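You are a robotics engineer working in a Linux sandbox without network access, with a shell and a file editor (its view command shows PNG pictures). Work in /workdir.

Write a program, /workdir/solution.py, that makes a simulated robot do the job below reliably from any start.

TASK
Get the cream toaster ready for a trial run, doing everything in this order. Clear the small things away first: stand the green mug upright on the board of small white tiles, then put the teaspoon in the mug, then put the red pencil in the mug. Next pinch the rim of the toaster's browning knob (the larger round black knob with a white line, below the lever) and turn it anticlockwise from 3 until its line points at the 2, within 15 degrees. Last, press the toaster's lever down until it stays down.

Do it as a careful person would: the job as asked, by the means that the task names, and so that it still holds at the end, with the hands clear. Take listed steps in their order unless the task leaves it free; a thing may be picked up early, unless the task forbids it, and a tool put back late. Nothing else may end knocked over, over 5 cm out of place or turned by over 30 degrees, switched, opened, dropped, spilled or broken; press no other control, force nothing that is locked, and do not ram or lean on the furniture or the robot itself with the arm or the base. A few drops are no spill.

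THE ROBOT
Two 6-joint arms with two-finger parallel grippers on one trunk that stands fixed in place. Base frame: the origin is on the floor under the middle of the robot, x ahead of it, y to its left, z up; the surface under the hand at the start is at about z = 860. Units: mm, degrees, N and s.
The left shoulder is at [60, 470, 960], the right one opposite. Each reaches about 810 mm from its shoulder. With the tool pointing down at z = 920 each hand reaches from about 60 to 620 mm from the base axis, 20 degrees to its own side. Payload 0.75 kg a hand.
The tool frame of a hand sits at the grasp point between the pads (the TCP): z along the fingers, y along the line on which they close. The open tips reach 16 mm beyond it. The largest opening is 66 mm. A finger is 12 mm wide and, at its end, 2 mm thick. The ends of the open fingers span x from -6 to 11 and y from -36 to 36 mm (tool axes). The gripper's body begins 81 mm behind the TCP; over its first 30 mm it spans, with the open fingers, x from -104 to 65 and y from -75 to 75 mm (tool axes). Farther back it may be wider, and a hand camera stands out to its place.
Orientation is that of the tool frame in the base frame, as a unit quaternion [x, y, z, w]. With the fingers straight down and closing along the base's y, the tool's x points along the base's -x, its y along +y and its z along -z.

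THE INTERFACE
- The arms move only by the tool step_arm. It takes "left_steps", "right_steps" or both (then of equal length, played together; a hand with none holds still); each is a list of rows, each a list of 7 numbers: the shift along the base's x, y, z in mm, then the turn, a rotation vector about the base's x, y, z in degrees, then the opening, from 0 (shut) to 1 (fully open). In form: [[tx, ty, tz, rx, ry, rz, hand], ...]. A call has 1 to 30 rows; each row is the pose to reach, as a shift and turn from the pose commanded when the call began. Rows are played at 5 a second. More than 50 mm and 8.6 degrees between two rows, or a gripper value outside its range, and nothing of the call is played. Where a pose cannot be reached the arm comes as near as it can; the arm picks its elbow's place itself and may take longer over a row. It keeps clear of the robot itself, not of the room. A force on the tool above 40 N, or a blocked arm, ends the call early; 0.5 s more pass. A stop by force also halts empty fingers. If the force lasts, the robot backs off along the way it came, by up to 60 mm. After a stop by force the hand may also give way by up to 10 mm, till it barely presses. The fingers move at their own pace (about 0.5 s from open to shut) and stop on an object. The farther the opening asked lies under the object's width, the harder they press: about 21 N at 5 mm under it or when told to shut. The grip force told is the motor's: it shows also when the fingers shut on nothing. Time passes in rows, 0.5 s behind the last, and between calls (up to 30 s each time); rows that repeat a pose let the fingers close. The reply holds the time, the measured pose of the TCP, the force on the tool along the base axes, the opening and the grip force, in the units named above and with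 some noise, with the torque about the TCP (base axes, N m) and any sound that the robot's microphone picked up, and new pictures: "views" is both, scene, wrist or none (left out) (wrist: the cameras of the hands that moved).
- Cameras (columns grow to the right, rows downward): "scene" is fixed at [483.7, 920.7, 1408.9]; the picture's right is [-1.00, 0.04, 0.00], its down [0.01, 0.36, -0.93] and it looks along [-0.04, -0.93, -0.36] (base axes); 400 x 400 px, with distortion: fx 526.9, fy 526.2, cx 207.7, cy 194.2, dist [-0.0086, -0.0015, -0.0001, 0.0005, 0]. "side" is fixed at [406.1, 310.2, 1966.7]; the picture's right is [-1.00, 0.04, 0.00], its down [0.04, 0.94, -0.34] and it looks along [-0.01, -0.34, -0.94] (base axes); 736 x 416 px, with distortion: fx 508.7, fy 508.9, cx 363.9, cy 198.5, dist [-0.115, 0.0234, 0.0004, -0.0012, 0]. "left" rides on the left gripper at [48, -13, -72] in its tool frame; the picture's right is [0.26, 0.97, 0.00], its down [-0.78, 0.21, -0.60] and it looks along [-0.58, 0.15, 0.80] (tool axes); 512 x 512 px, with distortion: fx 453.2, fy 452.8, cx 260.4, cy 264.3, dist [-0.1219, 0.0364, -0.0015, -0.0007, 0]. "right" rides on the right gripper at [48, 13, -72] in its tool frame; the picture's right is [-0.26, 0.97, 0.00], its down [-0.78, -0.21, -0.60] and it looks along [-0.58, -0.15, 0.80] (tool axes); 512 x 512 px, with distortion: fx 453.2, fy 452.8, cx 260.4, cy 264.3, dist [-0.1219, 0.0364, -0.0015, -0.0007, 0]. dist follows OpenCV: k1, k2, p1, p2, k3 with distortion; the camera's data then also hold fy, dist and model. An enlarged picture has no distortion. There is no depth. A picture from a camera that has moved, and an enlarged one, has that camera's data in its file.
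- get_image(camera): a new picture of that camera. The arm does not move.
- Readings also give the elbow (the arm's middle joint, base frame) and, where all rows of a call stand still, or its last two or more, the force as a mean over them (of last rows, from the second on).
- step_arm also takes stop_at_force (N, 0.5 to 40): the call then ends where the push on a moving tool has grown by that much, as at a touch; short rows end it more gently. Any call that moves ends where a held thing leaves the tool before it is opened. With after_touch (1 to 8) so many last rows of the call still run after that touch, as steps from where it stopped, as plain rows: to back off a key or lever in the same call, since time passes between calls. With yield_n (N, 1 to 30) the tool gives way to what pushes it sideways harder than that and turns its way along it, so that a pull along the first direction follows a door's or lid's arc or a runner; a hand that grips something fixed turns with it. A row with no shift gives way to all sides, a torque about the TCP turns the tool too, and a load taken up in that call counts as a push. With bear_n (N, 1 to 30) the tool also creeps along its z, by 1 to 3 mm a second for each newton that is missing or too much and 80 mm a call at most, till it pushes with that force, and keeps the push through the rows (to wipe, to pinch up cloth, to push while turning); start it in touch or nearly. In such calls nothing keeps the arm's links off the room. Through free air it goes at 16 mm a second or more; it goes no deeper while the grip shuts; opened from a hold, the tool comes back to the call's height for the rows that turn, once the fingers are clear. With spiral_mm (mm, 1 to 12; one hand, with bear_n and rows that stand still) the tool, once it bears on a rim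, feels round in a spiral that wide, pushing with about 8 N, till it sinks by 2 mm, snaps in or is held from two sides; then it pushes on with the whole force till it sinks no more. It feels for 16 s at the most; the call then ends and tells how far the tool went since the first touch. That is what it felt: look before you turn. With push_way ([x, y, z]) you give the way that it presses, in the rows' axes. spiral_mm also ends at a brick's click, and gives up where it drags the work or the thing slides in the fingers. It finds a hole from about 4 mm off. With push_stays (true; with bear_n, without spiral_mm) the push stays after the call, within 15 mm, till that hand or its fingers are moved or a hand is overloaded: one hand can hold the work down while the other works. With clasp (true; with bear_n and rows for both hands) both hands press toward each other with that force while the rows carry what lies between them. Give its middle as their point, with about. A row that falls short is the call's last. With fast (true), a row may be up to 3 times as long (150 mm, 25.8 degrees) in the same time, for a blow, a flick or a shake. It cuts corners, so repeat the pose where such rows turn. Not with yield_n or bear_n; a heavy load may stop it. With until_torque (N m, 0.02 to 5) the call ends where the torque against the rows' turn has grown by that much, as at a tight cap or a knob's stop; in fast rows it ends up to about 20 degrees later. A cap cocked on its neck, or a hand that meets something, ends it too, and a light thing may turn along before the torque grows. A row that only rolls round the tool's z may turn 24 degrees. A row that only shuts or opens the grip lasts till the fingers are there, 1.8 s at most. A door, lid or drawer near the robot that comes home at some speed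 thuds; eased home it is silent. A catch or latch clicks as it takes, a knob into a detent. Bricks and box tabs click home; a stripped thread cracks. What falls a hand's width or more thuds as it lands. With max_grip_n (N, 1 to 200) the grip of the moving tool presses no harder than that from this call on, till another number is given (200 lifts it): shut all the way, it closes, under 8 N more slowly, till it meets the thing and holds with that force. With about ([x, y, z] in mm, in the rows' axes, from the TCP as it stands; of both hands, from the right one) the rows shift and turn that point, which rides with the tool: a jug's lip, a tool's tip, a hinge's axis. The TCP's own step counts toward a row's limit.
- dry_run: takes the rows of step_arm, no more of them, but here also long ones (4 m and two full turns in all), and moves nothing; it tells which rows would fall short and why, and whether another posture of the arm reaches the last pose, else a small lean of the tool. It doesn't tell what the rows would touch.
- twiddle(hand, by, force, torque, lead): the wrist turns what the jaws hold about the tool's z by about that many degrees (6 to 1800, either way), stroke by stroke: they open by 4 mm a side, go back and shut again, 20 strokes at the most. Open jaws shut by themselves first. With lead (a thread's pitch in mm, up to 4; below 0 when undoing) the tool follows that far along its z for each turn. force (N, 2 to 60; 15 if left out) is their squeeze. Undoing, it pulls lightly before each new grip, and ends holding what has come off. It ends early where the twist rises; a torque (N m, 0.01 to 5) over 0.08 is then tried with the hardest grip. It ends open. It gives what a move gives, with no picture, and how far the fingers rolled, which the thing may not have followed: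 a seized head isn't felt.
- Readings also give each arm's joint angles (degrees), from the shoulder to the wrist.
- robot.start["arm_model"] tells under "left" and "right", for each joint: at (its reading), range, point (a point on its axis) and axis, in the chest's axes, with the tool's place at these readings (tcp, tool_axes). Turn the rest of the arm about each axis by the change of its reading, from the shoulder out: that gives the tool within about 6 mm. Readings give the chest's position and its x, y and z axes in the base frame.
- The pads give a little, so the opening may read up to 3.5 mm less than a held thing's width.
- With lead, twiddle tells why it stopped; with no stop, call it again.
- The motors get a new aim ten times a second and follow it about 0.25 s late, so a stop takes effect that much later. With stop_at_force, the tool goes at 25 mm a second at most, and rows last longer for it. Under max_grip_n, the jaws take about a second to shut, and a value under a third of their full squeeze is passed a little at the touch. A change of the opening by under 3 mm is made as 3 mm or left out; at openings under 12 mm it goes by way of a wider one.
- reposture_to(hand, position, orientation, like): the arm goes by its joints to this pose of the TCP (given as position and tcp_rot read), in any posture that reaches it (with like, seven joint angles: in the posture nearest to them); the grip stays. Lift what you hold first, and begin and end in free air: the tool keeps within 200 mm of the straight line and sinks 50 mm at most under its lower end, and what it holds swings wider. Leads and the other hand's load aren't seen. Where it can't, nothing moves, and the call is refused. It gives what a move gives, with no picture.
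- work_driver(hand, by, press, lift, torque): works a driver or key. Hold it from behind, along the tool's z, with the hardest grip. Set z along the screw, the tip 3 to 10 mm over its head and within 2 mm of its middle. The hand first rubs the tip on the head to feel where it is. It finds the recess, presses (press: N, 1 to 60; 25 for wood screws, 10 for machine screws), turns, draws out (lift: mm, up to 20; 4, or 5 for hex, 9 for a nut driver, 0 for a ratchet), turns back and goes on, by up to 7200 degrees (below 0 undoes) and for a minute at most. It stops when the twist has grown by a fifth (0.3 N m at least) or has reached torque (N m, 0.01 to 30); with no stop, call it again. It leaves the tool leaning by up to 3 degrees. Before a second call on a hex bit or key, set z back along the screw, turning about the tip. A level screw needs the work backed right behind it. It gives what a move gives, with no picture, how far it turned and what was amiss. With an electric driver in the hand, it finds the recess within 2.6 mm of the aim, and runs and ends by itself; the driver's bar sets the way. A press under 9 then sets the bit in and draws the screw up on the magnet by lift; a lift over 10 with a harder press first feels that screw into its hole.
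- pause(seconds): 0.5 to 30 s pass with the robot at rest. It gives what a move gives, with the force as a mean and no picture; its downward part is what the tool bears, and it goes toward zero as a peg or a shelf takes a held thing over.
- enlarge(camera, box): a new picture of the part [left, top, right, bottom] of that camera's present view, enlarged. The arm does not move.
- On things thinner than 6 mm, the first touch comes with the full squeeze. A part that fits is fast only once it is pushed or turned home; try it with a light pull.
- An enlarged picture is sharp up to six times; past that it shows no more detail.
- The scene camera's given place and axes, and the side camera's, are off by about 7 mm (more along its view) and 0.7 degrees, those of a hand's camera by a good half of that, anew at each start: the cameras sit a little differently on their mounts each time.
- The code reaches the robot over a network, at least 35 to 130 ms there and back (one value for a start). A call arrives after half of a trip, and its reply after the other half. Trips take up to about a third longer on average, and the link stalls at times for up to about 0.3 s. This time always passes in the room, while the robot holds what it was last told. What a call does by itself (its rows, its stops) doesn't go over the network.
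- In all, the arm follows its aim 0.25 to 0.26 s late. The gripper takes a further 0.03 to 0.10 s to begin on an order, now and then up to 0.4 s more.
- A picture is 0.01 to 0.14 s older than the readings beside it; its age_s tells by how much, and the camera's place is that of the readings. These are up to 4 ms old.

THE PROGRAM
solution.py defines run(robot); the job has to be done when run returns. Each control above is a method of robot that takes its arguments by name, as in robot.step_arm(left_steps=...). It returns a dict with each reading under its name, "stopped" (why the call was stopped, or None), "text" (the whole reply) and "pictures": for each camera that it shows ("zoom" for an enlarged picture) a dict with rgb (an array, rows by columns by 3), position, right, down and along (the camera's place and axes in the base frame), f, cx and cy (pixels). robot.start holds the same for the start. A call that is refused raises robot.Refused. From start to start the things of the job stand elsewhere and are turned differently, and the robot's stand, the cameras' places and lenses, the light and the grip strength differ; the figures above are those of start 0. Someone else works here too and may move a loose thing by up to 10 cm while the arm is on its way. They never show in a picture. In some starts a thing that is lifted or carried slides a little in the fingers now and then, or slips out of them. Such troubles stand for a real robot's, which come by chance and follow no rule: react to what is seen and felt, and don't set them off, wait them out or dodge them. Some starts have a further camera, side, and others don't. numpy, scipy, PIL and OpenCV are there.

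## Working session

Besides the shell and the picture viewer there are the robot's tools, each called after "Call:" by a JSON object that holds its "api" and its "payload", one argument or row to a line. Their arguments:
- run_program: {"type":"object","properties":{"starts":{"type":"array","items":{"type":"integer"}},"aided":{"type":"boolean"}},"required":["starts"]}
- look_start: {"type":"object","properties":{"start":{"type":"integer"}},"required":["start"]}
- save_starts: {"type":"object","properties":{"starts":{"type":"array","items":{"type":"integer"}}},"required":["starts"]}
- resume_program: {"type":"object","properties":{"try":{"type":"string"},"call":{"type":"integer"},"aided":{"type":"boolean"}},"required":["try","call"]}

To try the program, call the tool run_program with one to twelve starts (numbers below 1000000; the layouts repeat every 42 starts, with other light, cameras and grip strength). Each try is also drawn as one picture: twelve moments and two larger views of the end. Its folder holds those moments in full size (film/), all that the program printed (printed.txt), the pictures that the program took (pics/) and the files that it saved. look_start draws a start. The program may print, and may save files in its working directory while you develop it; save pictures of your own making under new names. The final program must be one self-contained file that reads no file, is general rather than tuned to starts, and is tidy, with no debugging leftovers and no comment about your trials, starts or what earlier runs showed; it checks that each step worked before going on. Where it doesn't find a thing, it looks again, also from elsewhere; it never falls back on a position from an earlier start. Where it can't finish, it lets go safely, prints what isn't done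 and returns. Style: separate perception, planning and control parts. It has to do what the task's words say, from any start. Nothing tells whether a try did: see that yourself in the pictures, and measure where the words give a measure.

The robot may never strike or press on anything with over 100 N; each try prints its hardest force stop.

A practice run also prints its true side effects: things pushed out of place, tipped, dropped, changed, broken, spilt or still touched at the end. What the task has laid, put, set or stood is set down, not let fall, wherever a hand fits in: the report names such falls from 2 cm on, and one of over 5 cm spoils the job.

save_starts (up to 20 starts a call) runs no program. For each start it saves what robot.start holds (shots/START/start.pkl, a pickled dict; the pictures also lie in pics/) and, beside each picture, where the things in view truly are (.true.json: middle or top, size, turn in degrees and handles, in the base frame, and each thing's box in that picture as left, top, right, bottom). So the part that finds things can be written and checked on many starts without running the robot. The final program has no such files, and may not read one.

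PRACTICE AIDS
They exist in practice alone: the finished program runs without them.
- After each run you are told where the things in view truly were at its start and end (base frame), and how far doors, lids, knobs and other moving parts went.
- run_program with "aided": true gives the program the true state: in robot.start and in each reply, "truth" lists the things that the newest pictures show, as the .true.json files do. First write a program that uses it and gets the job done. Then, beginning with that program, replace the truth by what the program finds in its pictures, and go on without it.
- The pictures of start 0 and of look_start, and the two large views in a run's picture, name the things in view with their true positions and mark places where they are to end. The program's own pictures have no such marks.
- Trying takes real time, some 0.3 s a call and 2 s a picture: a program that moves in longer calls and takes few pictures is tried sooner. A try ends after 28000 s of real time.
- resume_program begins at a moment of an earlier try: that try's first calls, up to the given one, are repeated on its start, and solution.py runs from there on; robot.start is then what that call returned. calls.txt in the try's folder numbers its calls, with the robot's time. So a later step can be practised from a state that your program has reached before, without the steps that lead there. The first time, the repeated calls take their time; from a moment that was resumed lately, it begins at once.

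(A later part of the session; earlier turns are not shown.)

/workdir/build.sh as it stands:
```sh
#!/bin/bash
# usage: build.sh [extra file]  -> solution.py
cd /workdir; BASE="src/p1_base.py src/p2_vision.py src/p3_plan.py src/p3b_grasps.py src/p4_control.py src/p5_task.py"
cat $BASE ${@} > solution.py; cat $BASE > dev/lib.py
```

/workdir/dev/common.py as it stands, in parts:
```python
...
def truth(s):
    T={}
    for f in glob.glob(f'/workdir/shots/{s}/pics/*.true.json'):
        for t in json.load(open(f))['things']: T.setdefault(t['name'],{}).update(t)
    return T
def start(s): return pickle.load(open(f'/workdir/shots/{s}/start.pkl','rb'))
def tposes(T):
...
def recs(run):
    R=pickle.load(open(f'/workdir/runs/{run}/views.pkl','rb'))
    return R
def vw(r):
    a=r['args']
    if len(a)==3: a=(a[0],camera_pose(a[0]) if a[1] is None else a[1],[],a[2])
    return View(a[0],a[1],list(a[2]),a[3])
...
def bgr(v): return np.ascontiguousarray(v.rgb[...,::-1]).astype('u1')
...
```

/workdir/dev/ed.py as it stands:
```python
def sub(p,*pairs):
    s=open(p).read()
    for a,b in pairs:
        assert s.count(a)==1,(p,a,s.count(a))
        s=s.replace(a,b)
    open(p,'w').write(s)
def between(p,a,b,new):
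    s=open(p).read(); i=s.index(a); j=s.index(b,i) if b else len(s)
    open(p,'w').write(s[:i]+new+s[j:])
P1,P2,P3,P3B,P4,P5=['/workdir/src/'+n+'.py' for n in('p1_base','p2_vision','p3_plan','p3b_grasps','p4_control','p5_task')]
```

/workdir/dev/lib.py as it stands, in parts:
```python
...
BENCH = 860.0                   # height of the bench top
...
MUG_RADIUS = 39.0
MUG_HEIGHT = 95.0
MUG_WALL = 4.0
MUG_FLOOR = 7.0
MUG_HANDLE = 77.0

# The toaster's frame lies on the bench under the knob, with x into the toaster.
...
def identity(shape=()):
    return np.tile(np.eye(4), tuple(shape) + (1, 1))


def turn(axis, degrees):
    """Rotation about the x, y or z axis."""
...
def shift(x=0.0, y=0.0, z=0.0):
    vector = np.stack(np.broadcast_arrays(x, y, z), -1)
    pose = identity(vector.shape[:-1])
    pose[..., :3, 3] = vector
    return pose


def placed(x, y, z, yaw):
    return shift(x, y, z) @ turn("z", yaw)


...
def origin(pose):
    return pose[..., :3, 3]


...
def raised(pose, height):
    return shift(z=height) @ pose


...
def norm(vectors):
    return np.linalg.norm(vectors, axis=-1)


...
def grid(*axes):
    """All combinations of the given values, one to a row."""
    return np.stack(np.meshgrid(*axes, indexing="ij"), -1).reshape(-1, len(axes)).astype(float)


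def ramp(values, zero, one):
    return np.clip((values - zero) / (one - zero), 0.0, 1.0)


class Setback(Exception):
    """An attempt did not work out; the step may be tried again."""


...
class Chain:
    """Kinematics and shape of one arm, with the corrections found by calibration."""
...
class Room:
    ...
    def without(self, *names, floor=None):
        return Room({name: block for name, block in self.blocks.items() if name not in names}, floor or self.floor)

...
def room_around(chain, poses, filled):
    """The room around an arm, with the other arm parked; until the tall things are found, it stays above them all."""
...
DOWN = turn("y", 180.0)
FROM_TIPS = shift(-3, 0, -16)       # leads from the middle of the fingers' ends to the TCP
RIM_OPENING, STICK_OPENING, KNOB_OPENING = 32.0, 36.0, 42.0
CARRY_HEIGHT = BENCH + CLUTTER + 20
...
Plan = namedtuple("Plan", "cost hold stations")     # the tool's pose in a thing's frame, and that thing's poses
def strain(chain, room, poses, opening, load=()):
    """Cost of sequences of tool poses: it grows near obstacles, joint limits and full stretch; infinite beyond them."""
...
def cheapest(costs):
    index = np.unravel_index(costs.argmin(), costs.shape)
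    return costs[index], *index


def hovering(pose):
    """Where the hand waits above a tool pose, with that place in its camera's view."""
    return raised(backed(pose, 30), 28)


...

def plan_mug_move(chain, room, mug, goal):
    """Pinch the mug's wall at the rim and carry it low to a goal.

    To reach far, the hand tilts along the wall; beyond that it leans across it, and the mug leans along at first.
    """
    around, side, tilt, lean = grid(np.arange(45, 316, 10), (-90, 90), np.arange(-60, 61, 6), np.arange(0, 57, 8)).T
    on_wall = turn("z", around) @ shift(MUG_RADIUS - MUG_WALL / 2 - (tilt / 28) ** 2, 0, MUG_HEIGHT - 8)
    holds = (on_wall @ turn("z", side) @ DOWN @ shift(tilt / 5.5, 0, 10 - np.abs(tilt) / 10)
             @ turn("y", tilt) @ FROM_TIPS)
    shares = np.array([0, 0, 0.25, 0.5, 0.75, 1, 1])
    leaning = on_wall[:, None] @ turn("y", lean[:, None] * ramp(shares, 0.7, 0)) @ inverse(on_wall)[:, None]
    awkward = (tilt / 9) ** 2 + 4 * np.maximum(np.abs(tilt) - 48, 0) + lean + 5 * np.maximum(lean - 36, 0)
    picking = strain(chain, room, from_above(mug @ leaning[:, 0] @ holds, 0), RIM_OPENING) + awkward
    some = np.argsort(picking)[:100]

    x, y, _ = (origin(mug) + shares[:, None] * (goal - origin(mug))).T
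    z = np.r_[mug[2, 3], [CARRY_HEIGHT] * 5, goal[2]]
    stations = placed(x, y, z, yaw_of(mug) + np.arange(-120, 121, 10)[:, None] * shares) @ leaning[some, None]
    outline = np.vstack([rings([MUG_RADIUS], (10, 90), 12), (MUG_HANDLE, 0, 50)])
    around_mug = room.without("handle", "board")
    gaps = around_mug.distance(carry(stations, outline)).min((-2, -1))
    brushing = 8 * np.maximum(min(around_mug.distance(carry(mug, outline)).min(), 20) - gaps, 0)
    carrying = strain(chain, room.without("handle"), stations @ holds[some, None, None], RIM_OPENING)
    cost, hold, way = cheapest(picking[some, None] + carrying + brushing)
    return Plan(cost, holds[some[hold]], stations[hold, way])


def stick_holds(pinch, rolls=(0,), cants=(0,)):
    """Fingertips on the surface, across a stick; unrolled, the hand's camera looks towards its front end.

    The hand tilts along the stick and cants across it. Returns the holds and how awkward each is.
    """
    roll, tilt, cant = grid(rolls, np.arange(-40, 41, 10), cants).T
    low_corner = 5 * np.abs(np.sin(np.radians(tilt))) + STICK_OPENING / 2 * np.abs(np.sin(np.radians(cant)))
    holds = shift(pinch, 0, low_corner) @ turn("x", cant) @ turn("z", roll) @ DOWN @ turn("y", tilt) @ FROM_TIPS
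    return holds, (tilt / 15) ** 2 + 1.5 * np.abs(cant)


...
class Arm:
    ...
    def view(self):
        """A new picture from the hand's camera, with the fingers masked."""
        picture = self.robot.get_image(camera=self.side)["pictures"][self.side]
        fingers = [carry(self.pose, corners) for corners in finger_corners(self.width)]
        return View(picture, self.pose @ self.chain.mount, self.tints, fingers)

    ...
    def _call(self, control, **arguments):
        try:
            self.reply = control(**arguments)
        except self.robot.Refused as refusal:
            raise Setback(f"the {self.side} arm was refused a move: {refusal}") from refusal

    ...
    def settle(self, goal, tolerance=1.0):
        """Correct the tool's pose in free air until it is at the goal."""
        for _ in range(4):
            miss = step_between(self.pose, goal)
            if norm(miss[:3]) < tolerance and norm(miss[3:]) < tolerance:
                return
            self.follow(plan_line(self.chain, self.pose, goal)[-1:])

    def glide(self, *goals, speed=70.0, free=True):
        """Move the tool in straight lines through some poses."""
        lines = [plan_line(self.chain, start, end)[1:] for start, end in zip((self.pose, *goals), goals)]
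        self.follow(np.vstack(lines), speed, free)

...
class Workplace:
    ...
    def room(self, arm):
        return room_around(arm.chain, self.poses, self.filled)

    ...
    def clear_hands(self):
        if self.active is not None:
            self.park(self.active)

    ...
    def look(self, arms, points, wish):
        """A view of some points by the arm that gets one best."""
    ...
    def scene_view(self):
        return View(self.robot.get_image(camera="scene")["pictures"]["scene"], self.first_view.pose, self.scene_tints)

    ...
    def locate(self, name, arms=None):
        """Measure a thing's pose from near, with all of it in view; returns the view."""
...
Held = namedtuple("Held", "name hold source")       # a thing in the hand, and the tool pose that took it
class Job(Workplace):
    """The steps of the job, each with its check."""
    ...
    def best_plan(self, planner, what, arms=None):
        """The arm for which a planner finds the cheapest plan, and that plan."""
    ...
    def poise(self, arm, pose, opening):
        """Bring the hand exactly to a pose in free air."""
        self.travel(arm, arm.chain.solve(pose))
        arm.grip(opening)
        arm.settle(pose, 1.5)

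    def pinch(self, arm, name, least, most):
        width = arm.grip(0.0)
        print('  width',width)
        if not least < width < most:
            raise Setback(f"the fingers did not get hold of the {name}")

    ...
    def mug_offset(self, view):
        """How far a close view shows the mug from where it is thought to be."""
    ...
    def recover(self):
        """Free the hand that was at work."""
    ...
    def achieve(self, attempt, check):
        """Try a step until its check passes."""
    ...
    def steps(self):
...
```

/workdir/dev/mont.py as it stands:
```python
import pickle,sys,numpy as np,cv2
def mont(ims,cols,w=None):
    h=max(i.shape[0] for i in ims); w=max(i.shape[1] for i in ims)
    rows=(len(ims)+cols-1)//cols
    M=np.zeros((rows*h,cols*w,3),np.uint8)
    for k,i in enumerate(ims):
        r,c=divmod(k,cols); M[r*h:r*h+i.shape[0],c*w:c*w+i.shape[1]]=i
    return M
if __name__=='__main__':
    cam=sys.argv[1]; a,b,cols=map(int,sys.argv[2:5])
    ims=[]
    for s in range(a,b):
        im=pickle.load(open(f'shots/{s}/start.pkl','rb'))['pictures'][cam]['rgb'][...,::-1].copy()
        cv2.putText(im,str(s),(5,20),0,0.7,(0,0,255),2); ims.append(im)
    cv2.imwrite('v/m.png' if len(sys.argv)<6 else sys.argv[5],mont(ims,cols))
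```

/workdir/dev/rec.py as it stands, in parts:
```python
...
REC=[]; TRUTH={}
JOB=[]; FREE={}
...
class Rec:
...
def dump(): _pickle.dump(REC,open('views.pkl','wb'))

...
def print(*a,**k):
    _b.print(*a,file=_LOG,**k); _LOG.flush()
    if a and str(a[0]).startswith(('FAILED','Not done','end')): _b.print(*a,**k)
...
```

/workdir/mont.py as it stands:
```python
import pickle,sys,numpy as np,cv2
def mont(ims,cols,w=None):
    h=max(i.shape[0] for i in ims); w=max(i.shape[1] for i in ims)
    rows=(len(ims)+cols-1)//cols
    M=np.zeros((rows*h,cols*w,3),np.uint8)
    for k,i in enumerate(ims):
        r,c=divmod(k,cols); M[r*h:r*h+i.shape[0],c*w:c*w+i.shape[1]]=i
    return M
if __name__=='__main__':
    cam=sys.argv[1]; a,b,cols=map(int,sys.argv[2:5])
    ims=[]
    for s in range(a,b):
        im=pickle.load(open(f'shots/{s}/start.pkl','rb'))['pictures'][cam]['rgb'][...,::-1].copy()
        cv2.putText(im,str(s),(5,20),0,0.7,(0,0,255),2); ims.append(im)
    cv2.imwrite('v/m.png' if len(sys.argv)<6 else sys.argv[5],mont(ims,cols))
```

Call:
{"api": "run_program", "payload": {
  "starts": [17,13,7,31],
  "aided": true
}}

```text
start 17: the program ran to its end; ended at 294 s after 129 calls; force stops 0; side effects: none; picture: runs/030_start17/film.png
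truly, at the start (base frame, mm): mug middle [610.0, 110.0, 907.0], turned 28.0 degrees; tile sample board middle [384.0, 250.0, 871.0], turned -90.0 degrees; teaspoon middle [328.0, 33.0, 867.0], turned 59.0 degrees; pencil middle [481.0, -182.0, 864.0], turned 15.0 degrees; toaster browning dial middle [515.0, -80.0, 898.0], turned to 100.0 degrees (shut 0.0, open 250.0); toaster lever middle [625.0, -50.0, 986.0], slid to -0.0 (shut 0.0, open 76.0); marked panel middle [384.0, 540.0, 875.0], turned -90.0 degrees; MDF panel middle [384.0, 830.0, 875.0], turned -90.0 degrees
truly, at the end (base frame, mm): mug middle [396.0, 227.0, 930.0], turned -33.0 degrees; tile sample board middle [384.0, 250.0, 871.0], turned -90.0 degrees; teaspoon middle [381.0, 258.0, 952.0], turned -91.0 degrees; pencil middle [481.0, -182.0, 864.0], turned 15.0 degrees; toaster browning dial middle [515.0, -80.0, 898.0], turned to 100.0 degrees (shut 0.0, open 250.0); toaster lever middle [625.0, -50.0, 986.0], slid to -0.0 (shut 0.0, open 76.0); marked panel middle [384.0, 540.0, 875.0], turned -90.0 degrees
truly, parts that move: toaster browning dial turns from 0 (shut) to 250 (open) degrees: 100 at the start, 100 to 100 on the way, 100 at the end; toaster lever slides from 0 (shut) to 76 (open) mm: -0 at the start, -0 to -0 on the way, -0 at the end; toaster cancel button slides from 0 (shut) to 2 (open) mm: -0 at the start, -0 to -0 on the way, -0 at the end; vacuum lifter plunger slides from 0 (shut) to 20 (open) mm: -0 at the start, -0 to -0 on the way, -0 at the end
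end 129 293.5

start 13: the program ran to its end; ended at 1248 s after 625 calls; force stops 0; side effects: mug tipped; picture: runs/030_start13/film.png
truly, at the start (base frame, mm): mug middle [559.0, 97.0, 907.0], turned -163.0 degrees; tile sample board middle [378.0, 241.0, 871.0], turned -87.0 degrees; teaspoon middle [339.0, -12.0, 867.0], turned -145.0 degrees; pencil middle [416.0, -235.0, 864.0], turned 145.0 degrees; toaster browning dial middle [552.0, -92.0, 898.0], turned to 100.0 degrees (shut 0.0, open 250.0); toaster lever middle [661.0, -62.0, 986.0], slid to -0.0 (shut 0.0, open 76.0); toaster cancel button middle [555.0, -32.0, 898.0], slid to -0.0 (shut 0.0, open 2.0)
truly, at the end (base frame, mm): mug middle [523.0, 252.0, 891.0], turned 166.0 degrees; tile sample board middle [378.0, 241.0, 871.0], turned -87.0 degrees; teaspoon middle [339.0, -12.0, 867.0], turned -145.0 degrees; pencil middle [416.0, -235.0, 864.0], turned 145.0 degrees; toaster lever middle [661.0, -62.0, 986.0], slid to -0.0 (shut 0.0, open 76.0); grout sponge middle [626.0, 240.0, 876.0]; sanding block middle [620.0, 490.0, 875.0], turned -90.0 degrees; plastic spreader middle [780.0, 336.0, 868.0], turned -90.0 degrees; marked panel middle [420.0, 528.0, 875.0], turned -90.0 degrees; wood filler tub middle [800.0, 500.0, 880.0], turned -90.0 degrees; dented board middle [870.0, 138.0, 882.0], turned -90.0 degrees; toaster middle [692.0, -62.0, 955.0], turned -90.0 degrees
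truly, parts that move: toaster browning dial turns from 0 (shut) to 250 (open) degrees: 100 at the start, 100 to 100 on the way, 100 at the end; toaster lever slides from 0 (shut) to 76 (open) mm: -0 at the start, -0 to -0 on the way, -0 at the end; toaster cancel button slides from 0 (shut) to 2 (open) mm: -0 at the start, -0 to -0 on the way, -0 at the end; vacuum lifter plunger slides from 0 (shut) to 20 (open) mm: -0 at the start, -0 to -0 on the way, -0 at the end; vacuum release button slides from 0 (shut) to 4 (open) mm: -0 at the start, -0 to -0 on the way, -0 at the end
FAILED

start 7: the program ran to its end; ended at 312 s after 133 calls; force stops 0; side effects: none; picture: runs/030_start7/film.png
truly, at the start (base frame, mm): mug middle [672.0, 126.0, 907.0], turned -83.0 degrees; tile sample board middle [430.0, 264.0, 871.0], turned 8.0 degrees; teaspoon middle [517.0, 38.0, 867.0], turned 66.0 degrees; pencil middle [469.0, -91.0, 864.0], turned 7.0 degrees; toaster browning dial middle [602.0, -79.0, 898.0], turned to 100.0 degrees (shut 0.0, open 250.0); toaster lever middle [711.0, -49.0, 986.0], slid to -0.0 (shut 0.0, open 76.0)
truly, at the end (base frame, mm): mug middle [447.0, 255.0, 930.0], turned -33.0 degrees; tile sample board middle [430.0, 264.0, 871.0], turned 8.0 degrees; teaspoon middle [439.0, 243.0, 954.0], turned 99.0 degrees; pencil middle [469.0, -91.0, 864.0], turned 7.0 degrees; toaster browning dial middle [602.0, -79.0, 898.0], turned to 100.0 degrees (shut 0.0, open 250.0); toaster lever middle [711.0, -49.0, 986.0], slid to -0.0 (shut 0.0, open 76.0); marked panel middle [470.0, 541.0, 875.0], turned -90.0 degrees; MDF panel middle [470.0, 831.0, 875.0], turned -90.0 degrees
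truly, parts that move: toaster browning dial turns from 0 (shut) to 250 (open) degrees: 100 at the start, 100 to 100 on the way, 100 at the end; toaster lever slides from 0 (shut) to 76 (open) mm: -0 at the start, -0 to -0 on the way, -0 at the end; toaster cancel button slides from 0 (shut) to 2 (open) mm: -0 at the start, -0 to -0 on the way, -0 at the end; vacuum lifter plunger slides from 0 (shut) to 20 (open) mm: -0 at the start, -0 to -0 on the way, -0 at the end
end 133 312.1

start 31: the program ran to its end; ended at 255 s after 105 calls; force stops 0; side effects: none; picture: runs/030_start31/film.png
truly, at the start (base frame, mm): mug middle [600.0, 39.0, 907.0], turned 27.0 degrees; tile sample board middle [402.0, 181.0, 871.0], turned 93.0 degrees; teaspoon middle [363.0, -54.0, 867.0], turned -168.0 degrees; pencil middle [370.0, -306.0, 864.0], turned -168.0 degrees; toaster browning dial middle [552.0, -167.0, 898.0], turned to 100.0 degrees (shut 0.0, open 250.0); toaster lever middle [661.0, -137.0, 986.0], slid to -0.0 (shut 0.0, open 76.0); marked panel middle [420.0, 453.0, 875.0], turned -90.0 degrees; toaster cancel button middle [555.0, -107.0, 898.0], slid to -0.0 (shut 0.0, open 2.0); MDF panel middle [420.0, 743.0, 875.0], turned -90.0 degrees
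truly, at the end (base frame, mm): mug middle [416.0, 164.0, 930.0], turned -45.0 degrees; tile sample board middle [402.0, 181.0, 871.0], turned 93.0 degrees; teaspoon middle [404.0, 201.0, 955.0], turned -100.0 degrees; pencil middle [370.0, -306.0, 864.0], turned -168.0 degrees; toaster browning dial middle [552.0, -167.0, 898.0], turned to 100.0 degrees (shut 0.0, open 250.0); toaster lever middle [661.0, -137.0, 986.0], slid to -0.0 (shut 0.0, open 76.0); MDF panel middle [420.0, 743.0, 875.0], turned -90.0 degrees; marked panel middle [420.0, 453.0, 875.0], turned -90.0 degrees
truly, parts that move: toaster browning dial turns from 0 (shut) to 250 (open) degrees: 100 at the start, 100 to 100 on the way, 100 at the end; toaster lever slides from 0 (shut) to 76 (open) mm: -0 at the start, -0 to -0 on the way, -0 at the end; toaster cancel button slides from 0 (shut) to 2 (open) mm: -0 at the start, -0 to -0 on the way, -0 at the end; vacuum lifter plunger slides from 0 (shut) to 20 (open) mm: -0 at the start, -0 to -0 on the way, -0 at the end
end 105 255.3
```

```bash
cd /workdir; sed -n '/standing/,$p' runs/030_start13/log.txt | cut -c1-230 | head -24; for s in 17 7 31; do echo "## $s"; sed -n '/dropped/,$p' runs/030_start$s/log.txt | grep -E "dropped|see (tiles )?spoon|Setback|SB|plan|MOVED|inside" | cut -c1-170; done
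```

```text
== standing the mug on the tile board 29 89.9
   see hint mug v0s 0.69 d892 el40 [-1.2  2.2  0.  -1.9]
   see mug v12r 0.85 d307 el63 [-1.1  3.3  0.  -1.9]
  plan carry the mug left 35 tilt 36 lean 0 [ 30.  36.  64.   8.  45. -14.]
   see rim mug v13l 0.90 d206 el60 [ 0.6  3.8  0.  -1.9]
  width 5.6
   MOVED grout sponge [620.0, 238.0, 876.0] [626.0, 240.0, 876.0] calls 46 47 tilt None hands [524.5, 175.5, 1021.1] [246.3, -605.9, 1182.3]
   !! call 47 step_arm stopped in row 14 (left hand): the held thing left the tool; the commanded  []
   SLIP mug [524.5, 175.5, 1021.1] [('mug', [523.0, 251.0, 891.0], 89), ('teaspoon', [339.0, -12.0, 867.0], 0), ('pencil', [416.0, -235.0, 864.0], 0)]
Setback: the left arm reports: stopped in row 14 (left hand): the held thing left the tool; the commanded pose is now the measured one.
   see mug v14l 0.26 d275 el82 [-125.3  -44.5   53.   -74. ]
   see hint mug v0s 0.69 d892 el40 [  34.5 -142.6   31.    29.1]
   see mug v15l 0.24 d339 el56 [  69.7 -205.4   31.   111.4]
   see hint mug v16s 0.41 d722 el53 [ 15.5 103.6  31.  146.6]
   see hint mug v17l 0.25 d534 el43 [ -54.9 -598.2   31.   -61.2]
   see hint mug v18s 0.41 d722 el53 [ 15.2 103.8  31.  146.6]
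   see hint mug v19r 0.23 d409 el64 [-264.1 -488.9   31.   126.4]
   see hint mug v20s 0.41 d722 el53 [ 15.5 103.6  31.  146.6]
   see hint mug v21l 0.29 d457 el52 [ 66.7 -10.6  31.  -15.8]
   see hint mug v22s 0.41 d722 el53 [ 15.1 103.6  31.  146.6]
   see hint mug v23l 0.28 d476 el50 [46.   5.9 31.  31.4]
   see hint mug v24s 0.41 d722 el53 [ 15.2 103.5  31.  146.6]
   see hint mug v25r 0.31 d417 el55 [ 199.  -454.8   31.   152.3]
   see hint mug v26s 0.41 d722 el53 [ 15.2 103.6  31.  146.6]
## 17
== dropped spoon {'name': 'teaspoon', 'centre': [424.0, 310.0, 890.0], 'size': [140.0, 29.0, 14.0], 'yaw': 128.0, 'tilt': 18, 'foot_top_z': [878.0, 901.0], 'handles': [[4
   see spoon v18l 0.21 d274 el72 [ 50.7 -96.6   0.  121.4]
   see tiles spoon v19l 0.55 d303 el68 [-2.8  2.8 22.  -2.7]
   see spoon v20l 0.72 d249 el78 [-2.2  1.1 22.  -1.9]
  plan shift the spoon left 102 tilt 10 lean 0 [ 19.  16. 100.   9.  70. -39.]
  plan shift the spoon left 111 tilt 14 lean 0 [ 16.  12. 108.  16.  60. -45.]
   see spoon v22l 0.93 d241 el78 [-4.2  2.4  0.  -0.9]
  plan put the spoon in the mug left 44 tilt 30 lean 0 [  26.   48.   55.   30.   82. -101.]
  inside spoon 0.72 True
## 7
== dropped spoon {'name': 'teaspoon', 'centre': [363.0, 157.0, 881.0], 'size': [140.0, 29.0, 14.0], 'yaw': 134.0, 'tilt': 18, 'foot_top_z': [856.0, 905.0], 'handles': [[3
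   see spoon v18l 0.28 d298 el56 [ 132.5   68.1   22.  -156.6]
   see tiles spoon v19l 0.39 d331 el69 [ 110.8   67.5   22.  -127.1]
   see spoon v20l 0.00 d2 el35 None
   see tiles spoon v21l 0.48 d308 el69 [  38.4   75.3   22.  -128.7]
   see spoon v22l 0.54 d235 el81 [ 4.7 -3.6 22.  -1.6]
   see spoon v23l 0.52 d242 el76 [ 3.1 -1.6 22.  -2.2]
  plan shift the spoon left 50 tilt 0 lean 0 [46. 26. 84.  0. 70. -2.]
  plan shift the spoon left 50 tilt 0 lean 0 [46. 26. 84.  0. 70. -2.]
   see spoon v25l 0.88 d253 el85 [3.1 0.  0.  2.4]
  plan put the spoon in the mug left 24 tilt 20 lean 0 [ 50.  26.  91. -14.  46.  38.]
  inside spoon 1.0 True
## 31
== dropped spoon {'name': 'teaspoon', 'centre': [364.0, -50.0, 867.0], 'size': [140.0, 29.0, 14.0], 'yaw': -178.0, 'tilt': 13, 'foot_top_z': [857.0, 878.0], 'handles': [[
   see spoon v22l 0.90 d253 el81 [ 2.8 -0.5  0.   1.9]
  plan put the spoon in the mug right 56 tilt 0 lean 0 [  51.   44.   57.    0.   79. -133.]
  inside spoon 1.0 True
```

View /workdir/runs/030_start13/film.png

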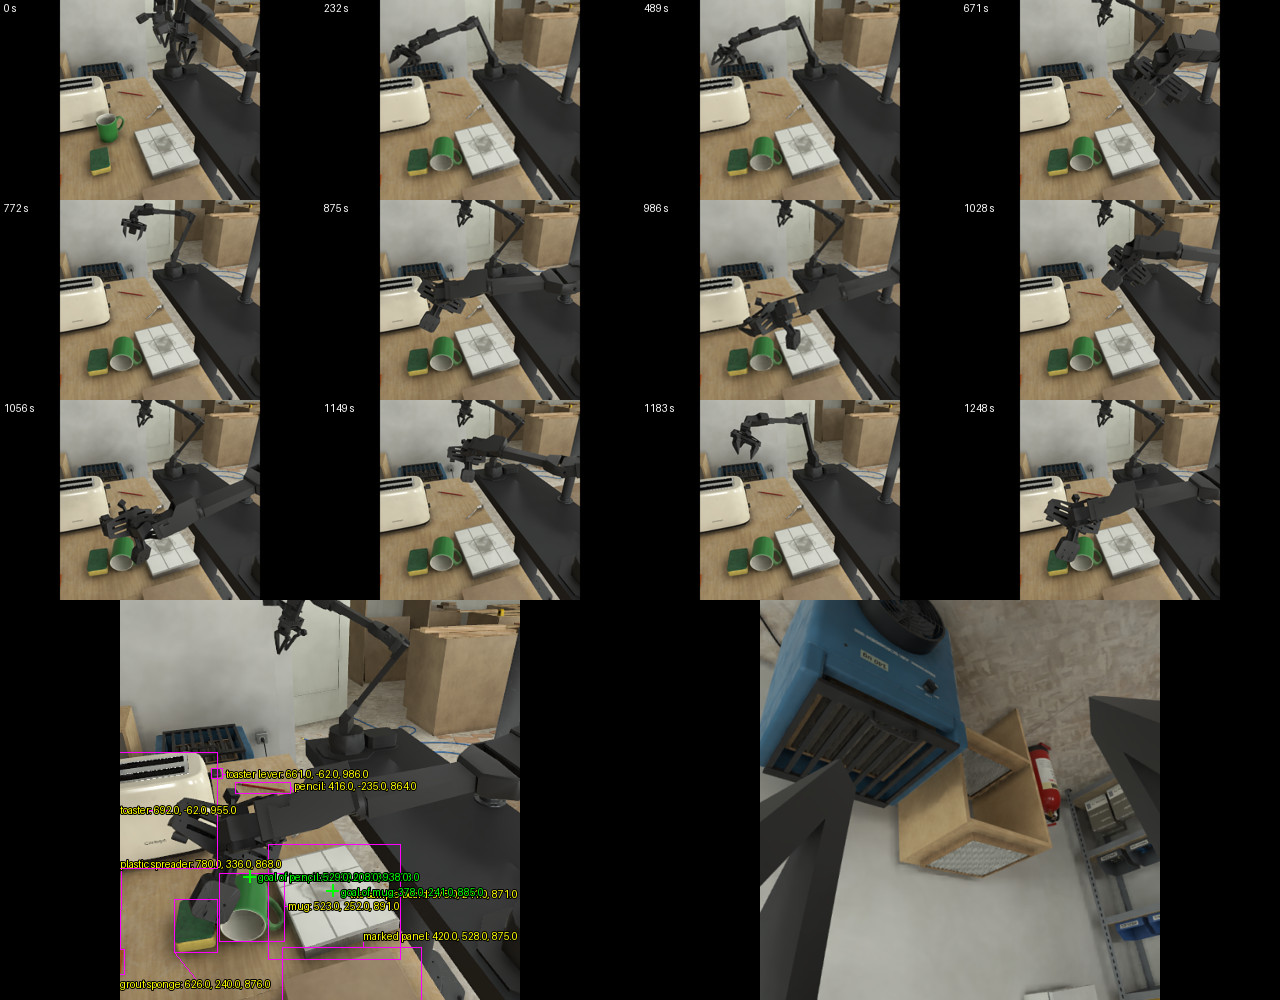

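```bash
cd /workdir/dev; cat > e4.py <<'E'
from ed import *
sub(P1,('''MUG_HANDLE = 77.0
''','''MUG_HANDLE = 77.0
'''))
between(P3B,'def plan_mug_move(','    shares = np.array([0, 0, 0.25','''def rim_holds(on_wall, side, tilt):
    """One finger inside the mug and one outside, at frames on its wall; the hand tilts along the wall."""
    on_rim = on_wall @ shift(-(tilt / 28) ** 2) @ turn("z", side) @ DOWN
    return on_rim @ shift(tilt / 5.5, 0, 10 - np.abs(tilt) / 10) @ turn("y", tilt) @ FROM_TIPS


def plan_mug_move(chain, room, mug, goal):
    """Pinch the mug's wall at the rim and carry it low to a goal.

    To reach far, the hand tilts along the wall; beyond that it leans across it, and the mug leans along at first.
    """
    around, side, tilt, lean = grid(np.arange(45, 316, 10), (-90, 90), np.arange(-60, 61, 6), np.arange(0, 57, 8)).T
    on_wall = turn("z", around) @ UNDER_RIM
    holds = rim_holds(on_wall, side, tilt)
''')
sub(P3B,('''RIM_OPENING, STICK''','''UNDER_RIM = shift(MUG_RADIUS - MUG_WALL / 2, 0, MUG_HEIGHT - 8)
RIM_OPENING, STICK'''),
('''def stick_holds(''','''def plan_mug_righting(chain, room, fallen, handle_side):
    """Pinch the rim of a fallen mug across from its handle, and raise it while the foot slides underneath."""
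    around, side, tilt = grid(-handle_side * np.arange(70, 141, 10), (-90, 90), np.arange(-66, 67, 6)).T
    holds = rim_holds(turn("z", around) @ UNDER_RIM, side, tilt)
    approach = (fallen @ ON_ITS_SIDE @ holds)[:, None] @ shift(z=np.array([-70, -35, 0]))
    picking = strain(chain, room, approach, RIM_OPENING) + (tilt / 12) ** 2 + 4 * np.maximum(np.abs(tilt) - 48, 0)

    shares, swings = np.linspace(0, 1, 10), np.arange(-150, 151, 15)[:, None]
    middles = fallen @ shift(MUG_HEIGHT / 2) @ turn("z", swings * ramp(shares, 0.3, 1))
    stations = (middles @ shift(MUG_RADIUS * shares - MUG_HEIGHT / 2 * (1 - shares), 0, 6 * np.sqrt(shares))
                @ turn("y", -90 * shares) @ ON_ITS_SIDE)
    raising = strain(chain, room, stations @ holds[:, None, None], RIM_OPENING) + np.abs(swings.T) / 10
    cost, hold, way = cheapest(picking[:, None] + raising)
    return Plan(cost, holds[hold], stations[way])


def stick_holds('''))
sub(P1,('''class Setback(Exception):''','''# The frame of a fallen mug lies on the ground under its foot, with x towards its mouth; this leads to the mug's own.
ON_ITS_SIDE = shift(z=MUG_RADIUS) @ turn("y", 90.0)


class Setback(Exception):'''))
E
python e4.py; cd ..; ./build.sh; cd dev; cat > t49.py <<'E'
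from common import *
st=start(0); CH=[Chain(s,identity()) for s in('left','right')]
for s in (13,4,29,7,31):
    try: P=tposes(truth(s))
    except Exception as e: print(s,e); continue
    if 'toaster' not in P: continue
    poses={k:P[k] for k in('board','toaster')}
    for f in (0,0.4):
        c=origin(P['mug'])*(1-f)+f*origin(P['board']); row=[]
        for yaw in range(0,360,30):
            fallen=placed(c[0],c[1],BENCH,yaw)@shift(-47)
            row.append(min(max(plan_mug_righting(ch,room_around(ch,poses,0),fallen,h).cost for h in (1,-1)) for ch in CH))
        print(s,c[:2].round(),np.round(row))
E
python t49.py
```

```text
13 [577. 103.] [inf inf inf inf inf inf inf inf inf inf inf inf]
13 [498. 158.] [inf inf inf inf inf inf inf inf inf inf inf inf]
4 [611. 121.] [inf inf inf inf inf inf inf inf inf inf inf inf]
4 [534. 167.] [inf inf inf inf inf inf inf inf inf inf inf inf]
29 [668. 209.] [inf inf inf inf inf inf inf inf inf inf inf inf]
29 [552. 264.] [inf inf inf inf inf inf inf inf inf inf inf inf]
7 [670. 145.] [inf inf inf inf inf inf inf inf inf inf inf inf]
7 [574. 193.] [inf inf inf inf inf inf inf inf inf inf inf inf]
31 [583.  30.] [inf inf inf inf inf inf inf inf inf inf inf inf]
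31 [511.  91.] [inf inf inf inf inf inf inf inf inf inf inf inf]
```

```bash
cd /workdir/dev; sed -i 's/room_around(ch,poses,0)/room_around(ch,poses,0).without(floor=895)/' t49.py; python t49.py
```

```text
13 [577. 103.] [ inf  inf 108. 118. 153. 135. 156. 102. 167.  inf  inf  inf]
13 [498. 158.] [ inf 113.  80.  62.  76.  64.  67.  69. 146.  inf  inf  inf]
4 [611. 121.] [ inf  inf 151. 153. 203.  inf 165. 149. 241.  inf  inf  inf]
4 [534. 167.] [ inf 165. 101.  85.  84.  64.  80.  83. 217.  inf  inf  inf]
29 [668. 209.] [ inf  inf  inf 187. 224.  inf  inf 222.  inf  inf  inf  inf]
29 [552. 264.] [ inf 187.  77.  57.  61.  64.  77.  63.  68. 102.  inf  inf]
7 [670. 145.] [inf inf inf inf inf inf inf inf inf inf inf inf]
7 [574. 193.] [ inf  inf  inf 106.  99.  69. 125. 108. 370.  inf  inf  inf]
31 [583.  30.] [inf inf inf inf inf inf inf inf inf inf inf inf]
31 [511.  91.] [ inf 168. 127. 121.  97.  75. 124. 119.  inf  inf  inf  inf]
```

```bash
cd /workdir; cat > dev/x13.py <<'E'
def run(robot):
    robot=Rec(robot); job=Job(robot); JOB.append(job)
    try:
        for what,attempt,check in job.steps()[:2]:
            if not job.achieve(attempt,check): print('FAILED'); return
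        goal=origin(job.poses['board'])
        for k,h in enumerate((22,32,40,48,58,70)):
            try:
                job.locate('mug')
                arm,plan=job.best_plan(lambda chain,room: plan_mug_move(chain,room.without('mug','contents'),job.poses['mug'],goal),'carry')
                pick=plan.stations[0]@plan.hold
                job.poise(arm,hovering(pick),RIM_OPENING); off=job.mug_offset(arm.view()); pick=off@pick
                arm.glide(raised(pick,28),pick,speed=50.0); arm.settle(pick,1.5); job.pinch(arm,'mug',0.3,18)
                arm.load=[(0,0,40,62)]; job.held=Held('mug',plan.hold,pick)
                d=goal-origin(plan.stations[0]); d[2]=0; far=norm(d)>225; d*=(14 if far else -14)/norm(d)
                arm.glide(raised(pick,h),shift(*d)@raised(pick,h),speed=110.0)
                arm.view(); t=TRUTH['mug']; print('held',h,t['foot_top_z'],t.get('tilt'))
                arm._call(robot.step_arm,views='none',max_grip_n=1,**{arm.side+'_steps':[[0,0,0,0,0,0,0.12]]*5})
                arm._call(robot.step_arm,views='none',max_grip_n=200,**{arm.side+'_steps':[[0,0,0,0,0,0,0.5]]*3}); arm.opening=33.0; arm.aim=None
                arm.load=()
            except Setback as x: print('SB',x)
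            job.recover(); job.scene_view(); t=TRUTH['mug']; print('after',h,t['centre'],t.get('tilt'),t['yaw'],'call',robot.n)
            if t.get('tilt',0)>60:
                c=np.array(t['centre'],float); print(t)
                job.poses.pop('mug',None)
                for az in range(0,360,60):
                    v=job.look(job.arms,c+grid((-55,55),(-55,55),(-30,40)),(260,55,(az-25,az+25))); REC[v.idx].update(test=1,known=dict(job.poses))
                break
        job.clear_hands(); print('end',robot.n,robot.t)
    finally: dump()
E
./build.sh dev/rec.py dev/x13.py
```

```text
(no output)
```

Call:
{"api": "run_program", "payload": {
  "starts": [13,7,22,31],
  "aided": true
}}

```text
start 13: the program ran to its end; ended at 306 s after 163 calls; force stops 0; side effects: mug tipped; mug was dropped, not set down; picture: runs/031_start13/film.png
truly, at the start (base frame, mm): mug middle [559.0, 97.0, 907.0], turned -163.0 degrees; tile sample board middle [378.0, 241.0, 871.0], turned -87.0 degrees; teaspoon middle [339.0, -12.0, 867.0], turned -145.0 degrees; pencil middle [416.0, -235.0, 864.0], turned 145.0 degrees; toaster browning dial middle [552.0, -92.0, 898.0], turned to 100.0 degrees (shut 0.0, open 250.0); toaster lever middle [661.0, -62.0, 986.0], slid to -0.0 (shut 0.0, open 76.0); toaster cancel button middle [555.0, -32.0, 898.0], slid to -0.0 (shut 0.0, open 2.0)
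truly, at the end (base frame, mm): mug middle [503.0, 139.0, 899.0], turned -118.0 degrees; tile sample board middle [378.0, 241.0, 871.0], turned -87.0 degrees; teaspoon middle [339.0, -12.0, 867.0], turned -145.0 degrees; pencil middle [416.0, -235.0, 864.0], turned 145.0 degrees; toaster browning dial middle [552.0, -92.0, 898.0], turned to 100.0 degrees (shut 0.0, open 250.0); toaster lever middle [661.0, -62.0, 986.0], slid to -0.0 (shut 0.0, open 76.0); marked panel middle [420.0, 528.0, 875.0], turned -90.0 degrees; MDF panel middle [420.0, 818.0, 875.0], turned -90.0 degrees
truly, parts that move: toaster browning dial turns from 0 (shut) to 250 (open) degrees: 100 at the start, 100 to 100 on the way, 100 at the end; toaster lever slides from 0 (shut) to 76 (open) mm: -0 at the start, -0 to -0 on the way, -0 at the end; toaster cancel button slides from 0 (shut) to 2 (open) mm: -0 at the start, -0 to -0 on the way, -0 at the end; vacuum lifter plunger slides from 0 (shut) to 20 (open) mm: -0 at the start, -0 to -0 on the way, -0 at the end
end 163 305.6

start 7: the program crashed; ended at 250 s after 116 calls; force stops 0; side effects: mug tipped; mug was let fall 4 cm into its place; picture: runs/031_start7/film.png
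truly, at the start (base frame, mm): mug middle [672.0, 126.0, 907.0], turned -83.0 degrees; tile sample board middle [430.0, 264.0, 871.0], turned 8.0 degrees; teaspoon middle [517.0, 38.0, 867.0], turned 66.0 degrees; pencil middle [469.0, -91.0, 864.0], turned 7.0 degrees; toaster browning dial middle [602.0, -79.0, 898.0], turned to 100.0 degrees (shut 0.0, open 250.0); toaster lever middle [711.0, -49.0, 986.0], slid to -0.0 (shut 0.0, open 76.0)
truly, at the end (base frame, mm): mug middle [737.0, 132.0, 891.0], turned -95.0 degrees; tile sample board middle [430.0, 264.0, 871.0], turned 8.0 degrees; teaspoon middle [517.0, 38.0, 867.0], turned 66.0 degrees; pencil middle [469.0, -91.0, 864.0], turned 7.0 degrees; toaster browning dial middle [602.0, -79.0, 898.0], turned to 100.0 degrees (shut 0.0, open 250.0); toaster lever middle [711.0, -49.0, 986.0], slid to -0.0 (shut 0.0, open 76.0); toaster cancel button middle [605.0, -19.0, 898.0], slid to -0.0 (shut 0.0, open 2.0); toaster middle [742.0, -49.0, 955.0], turned -90.0 degrees; grout sponge middle [675.0, 265.0, 876.0]; marked panel middle [470.0, 541.0, 875.0], turned -90.0 degrees; dented board middle [920.0, 151.0, 882.0], turned -90.0 degrees; MDF panel middle [470.0, 831.0, 875.0], turned -90.0 degrees
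truly, parts that move: toaster browning dial turns from 0 (shut) to 250 (open) degrees: 100 at the start, 100 to 100 on the way, 100 at the end; toaster lever slides from 0 (shut) to 76 (open) mm: -0 at the start, -0 to -0 on the way, -0 at the end; toaster cancel button slides from 0 (shut) to 2 (open) mm: -0 at the start, -0 to -0 on the way, -0 at the end; vacuum lifter plunger slides from 0 (shut) to 20 (open) mm: -0 at the start, -0 to -0 on the way, -0 at the end
Traceback (most recent call last):
  File "solution.py", line 1848, in run
    v=job.look(job.arms,c+grid((-55,55),(-55,55),(-30,40)),(260,55,(az-25,az+25))); REC[v.idx].update(test=1,known=dict(job.poses))
  File "solution.py", line 1314, in look
    raise Setback("there is no place to look from")
<run_path>.Setback: there is no place to look from

start 22: the program crashed; ended at 235 s after 108 calls; force stops 0; side effects: mug tipped; mug was let fall 4 cm into its place; picture: runs/031_start22/film.png
truly, at the start (base frame, mm): mug middle [643.0, 125.0, 907.0], turned -146.0 degrees; tile sample board middle [401.0, 289.0, 871.0], turned 10.0 degrees; teaspoon middle [444.0, 7.0, 867.0], turned 103.0 degrees; pencil middle [405.0, -221.0, 864.0], turned -152.0 degrees; toaster browning dial middle [552.0, -69.0, 898.0], turned to 100.0 degrees (shut 0.0, open 250.0); toaster lever middle [661.0, -39.0, 986.0], slid to -0.0 (shut 0.0, open 76.0); toaster cancel button middle [555.0, -9.0, 898.0], slid to -0.0 (shut 0.0, open 2.0)
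truly, at the end (base frame, mm): mug middle [635.0, 93.0, 896.0], turned -159.0 degrees; tile sample board middle [401.0, 289.0, 871.0], turned 10.0 degrees; teaspoon middle [444.0, 7.0, 867.0], turned 103.0 degrees; pencil middle [405.0, -221.0, 864.0], turned -152.0 degrees; toaster browning dial middle [552.0, -69.0, 898.0], turned to 100.0 degrees (shut 0.0, open 250.0); toaster lever middle [661.0, -39.0, 986.0], slid to -0.0 (shut 0.0, open 76.0); toaster middle [692.0, -39.0, 955.0], turned -90.0 degrees; vacuum lifter plunger middle [802.0, -189.0, 914.0], slid to -0.0 (shut 0.0, open 20.0); vacuum lifter middle [840.0, -189.0, 910.0], turned -90.0 degrees; toaster cancel button middle [555.0, -9.0, 898.0], slid to -0.0 (shut 0.0, open 2.0); vacuum release button middle [878.0, -189.0, 888.0], slid to -0.0 (shut 0.0, open 4.0); marked panel middle [420.0, 551.0, 875.0], turned -90.0 degrees; dented board middle [870.0, 161.0, 882.0], turned -90.0 degrees; MDF panel middle [420.0, 841.0, 875.0], turned -90.0 degrees
truly, parts that move: toaster browning dial turns from 0 (shut) to 250 (open) degrees: 100 at the start, 100 to 100 on the way, 100 at the end; toaster lever slides from 0 (shut) to 76 (open) mm: -0 at the start, -0 to -0 on the way, -0 at the end; toaster cancel button slides from 0 (shut) to 2 (open) mm: -0 at the start, -0 to -0 on the way, -0 at the end; vacuum lifter plunger slides from 0 (shut) to 20 (open) mm: -0 at the start, -0 to -0 on the way, -0 at the end; vacuum release button slides from 0 (shut) to 4 (open) mm: -0 at the start, -0 to -0 on the way, -0 at the end
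Traceback (most recent call last):
  File "solution.py", line 1848, in run
    v=job.look(job.arms,c+grid((-55,55),(-55,55),(-30,40)),(260,55,(az-25,az+25))); REC[v.idx].update(test=1,known=dict(job.poses))
  File "solution.py", line 1314, in look
    raise Setback("there is no place to look from")
<run_path>.Setback: there is no place to look from

start 31: the program crashed; ended at 260 s after 122 calls; force stops 0; side effects: mug tipped; mug was let fall 4 cm into its place; picture: runs/031_start31/film.png
truly, at the start (base frame, mm): mug middle [600.0, 39.0, 907.0], turned 27.0 degrees; tile sample board middle [402.0, 181.0, 871.0], turned 93.0 degrees; teaspoon middle [363.0, -54.0, 867.0], turned -168.0 degrees; pencil middle [370.0, -306.0, 864.0], turned -168.0 degrees; toaster browning dial middle [552.0, -167.0, 898.0], turned to 100.0 degrees (shut 0.0, open 250.0); toaster lever middle [661.0, -137.0, 986.0], slid to -0.0 (shut 0.0, open 76.0); marked panel middle [420.0, 453.0, 875.0], turned -90.0 degrees; toaster cancel button middle [555.0, -107.0, 898.0], slid to -0.0 (shut 0.0, open 2.0); MDF panel middle [420.0, 743.0, 875.0], turned -90.0 degrees
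truly, at the end (base frame, mm): mug middle [546.0, 40.0, 891.0], turned -35.0 degrees; tile sample board middle [402.0, 181.0, 871.0], turned 93.0 degrees; teaspoon middle [363.0, -54.0, 867.0], turned -168.0 degrees; pencil middle [370.0, -306.0, 864.0], turned -168.0 degrees; toaster browning dial middle [552.0, -167.0, 898.0], turned to 100.0 degrees (shut 0.0, open 250.0); toaster lever middle [661.0, -137.0, 986.0], slid to -0.0 (shut 0.0, open 76.0); toaster middle [692.0, -137.0, 955.0], turned -90.0 degrees; toaster cancel button middle [555.0, -107.0, 898.0], slid to -0.0 (shut 0.0, open 2.0); grout sponge middle [620.0, 163.0, 876.0]; MDF panel middle [420.0, 743.0, 875.0], turned -90.0 degrees; vacuum lifter plunger middle [802.0, -287.0, 914.0], slid to -0.0 (shut 0.0, open 20.0); marked panel middle [420.0, 453.0, 875.0], turned -90.0 degrees; vacuum lifter middle [840.0, -287.0, 910.0], turned -90.0 degrees; dented board middle [870.0, 63.0, 882.0], turned -90.0 degrees
truly, parts that move: toaster browning dial turns from 0 (shut) to 250 (open) degrees: 100 at the start, 100 to 100 on the way, 100 at the end; toaster lever slides from 0 (shut) to 76 (open) mm: -0 at the start, -0 to -0 on the way, -0 at the end; toaster cancel button slides from 0 (shut) to 2 (open) mm: -0 at the start, -0 to -0 on the way, -0 at the end; vacuum lifter plunger slides from 0 (shut) to 20 (open) mm: -0 at the start, -0 to -0 on the way, -0 at the end
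Traceback (most recent call last):
  File "solution.py", line 1848, in run
    v=job.look(job.arms,c+grid((-55,55),(-55,55),(-30,40)),(260,55,(az-25,az+25))); REC[v.idx].update(test=1,known=dict(job.poses))
  File "solution.py", line 1314, in look
    raise Setback("there is no place to look from")
<run_path>.Setback: there is no place to look from
```

```bash
cd /workdir; for s in 13 7 22 31; do echo "## $s"; grep -E "^(held|after|SB|\{)|plan" runs/031_start$s/log.txt | cut -c1-260; done; cd dev; cat > t50.py <<'E'
from common import *
ims=[]
for s in (13,7,22,31):
    R=recs(f'031_start{s}'); k=[i for i,r in enumerate(R) if r.get('test')]; print(s,k)
    for i in k[:4]: ims.append(cv2.resize(bgr(vw(R[i])),(340,340)))
cv2.imwrite('/workdir/v/a.png',mont(ims,4))
E
python t50.py
```

```text
## 13
  plan carry left 35 tilt 36 lean 0 [ 30.  36.  63.  10.  46. -17.]
held 22 [866.0, 966.0] 2
after 22 [553.0, 107.0, 907.0] 0 -162.0 call 51
  plan carry left 31 tilt 30 lean 0 [30. 36. 62.  3. 53. -6.]
held 32 [871.0, 977.0] 5
after 32 [545.0, 120.0, 907.0] 0 -161.0 call 70
  plan carry left 27 tilt 24 lean 0 [33. 34. 62. -9. 61. 22.]
held 40 [888.0, 990.0] 3
after 40 [558.0, 117.0, 907.0] 0 -152.0 call 87
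  plan carry left 29 tilt 30 lean 0 [29. 35. 63.  3. 52. -6.]
held 48 [894.0, 994.0] 2
after 48 [549.0, 129.0, 907.0] 0 -149.0 call 107
  plan carry left 26 tilt 24 lean 0 [30. 34. 63. -3. 59.  7.]
SB the left arm reports: stopped in row 5 (left hand): the held thing left the tool; the commanded pose is now the measured one
after 58 [551.0, 134.0, 907.0] 0 -149.0 call 126
  plan carry left 26 tilt 24 lean 0 [30. 34. 64. -5. 59. 12.]
held 70 [915.0, 1020.0] 4
after 70 [503.0, 139.0, 899.0] 69 -118.0 call 148
{'name': 'mug', 'centre': [503.0, 139.0, 899.0], 'size': [116.0, 78.0, 95.0], 'yaw': -118.0, 'tilt': 69, 'foot_top_z': [818.0, 979.0], 'handles': [[476.0, 104.0, 868.0]], 'n': 148}
## 7
  plan carry left 51 tilt 48 lean 0 [  30.   42.   59.  -29.   37. -140.]
held 22 [866.0, 968.0] 4
after 22 [661.0, 137.0, 907.0] 0 -84.0 call 51
  plan carry left 46 tilt 42 lean 0 [  29.   41.   58.  -22.   44. -146.]
held 32 [879.0, 977.0] 2
after 32 [648.0, 146.0, 907.0] 0 -87.0 call 69
  plan carry left 41 tilt 42 lean 0 [ 29.  38.  63. -21.  41.  32.]
held 40 [887.0, 987.0] 2
after 40 [637.0, 159.0, 907.0] 0 -82.0 call 89
  plan carry left 34 tilt 36 lean 0 [  31.   38.   61.  -26.   54. -133.]
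held 48 [896.0, 999.0] 4
after 48 [737.0, 132.0, 891.0] 89 -95.0 call 109
{'name': 'mug', 'centre': [737.0, 132.0, 891.0], 'size': [116.0, 78.0, 95.0], 'yaw': -95.0, 'tilt': 89, 'foot_top_z': [829.0, 952.0], 'handles': [[740.0, 84.0, 867.0]], 'n': 109}
## 22
  plan carry left 51 tilt 42 lean 0 [  31.   41.   58.  -23.   44. -145.]
held 22 [856.0, 973.0] 11
after 22 [647.0, 138.0, 907.0] 0 -145.0 call 55
  plan carry left 49 tilt 42 lean 0 [ 27.  41.  57. -10.  41.  14.]
held 32 [879.0, 980.0] 2
after 32 [639.0, 147.0, 907.0] 0 -143.0 call 80
  plan carry left 43 tilt 42 lean 0 [24. 39. 60.  5. 39. -7.]
held 40 [889.0, 985.0] 1
after 40 [635.0, 93.0, 896.0] 78 -159.0 call 100
{'name': 'mug', 'centre': [635.0, 93.0, 896.0], 'size': [116.0, 78.0, 95.0], 'yaw': -159.0, 'tilt': 78, 'foot_top_z': [822.0, 969.0], 'handles': [[595.0, 70.0, 868.0]], 'n': 100}
## 31
  plan carry left 54 tilt 48 lean 0 [ 36.  42.  58.  12.  33. -16.]
held 22 [867.0, 971.0] 4
after 22 [584.0, 43.0, 907.0] 0 25.0 call 50
  plan carry left 41 tilt 42 lean 0 [ 39.  39.  61.  23.  43. -36.]
held 32 [881.0, 979.0] 1
after 32 [598.0, 37.0, 907.0] 0 26.0 call 69
  plan carry left 49 tilt 48 lean 0 [ 37.  41.  61.  32.  38. -44.]
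held 40 [885.0, 984.0] 2
after 40 [589.0, 46.0, 907.0] 0 29.0 call 85
  plan carry left 42 tilt 42 lean 0 [ 37.  40.  60.  28.  45. 137.]
SB the left arm reports: stopped in row 6 (left hand): the held thing left the tool; the commanded pose is now the measured one
after 48 [565.0, 27.0, 907.0] 0 33.0 call 101
  plan carry left 41 tilt 42 lean 0 [ 41.  39.  61.  21.  42. -32.]
SB the left arm reports: stopped in row 7 (left hand): the held thing left the tool; the commanded pose is now the measured one
after 58 [546.0, 40.0, 891.0] 89 -35.0 call 114
{'name': 'mug', 'centre': [546.0, 40.0, 891.0], 'size': [116.0, 78.0, 95.0], 'yaw': -35.0, 'tilt': 89, 'foot_top_z': [829.0, 952.0], 'handles': [[590.0, 20.0, 867.0]], 'n': 114}
13 [35, 36, 37, 38, 39, 40]
7 [29, 30]
22 [24, 25, 26]
31 [30, 31, 32]
```

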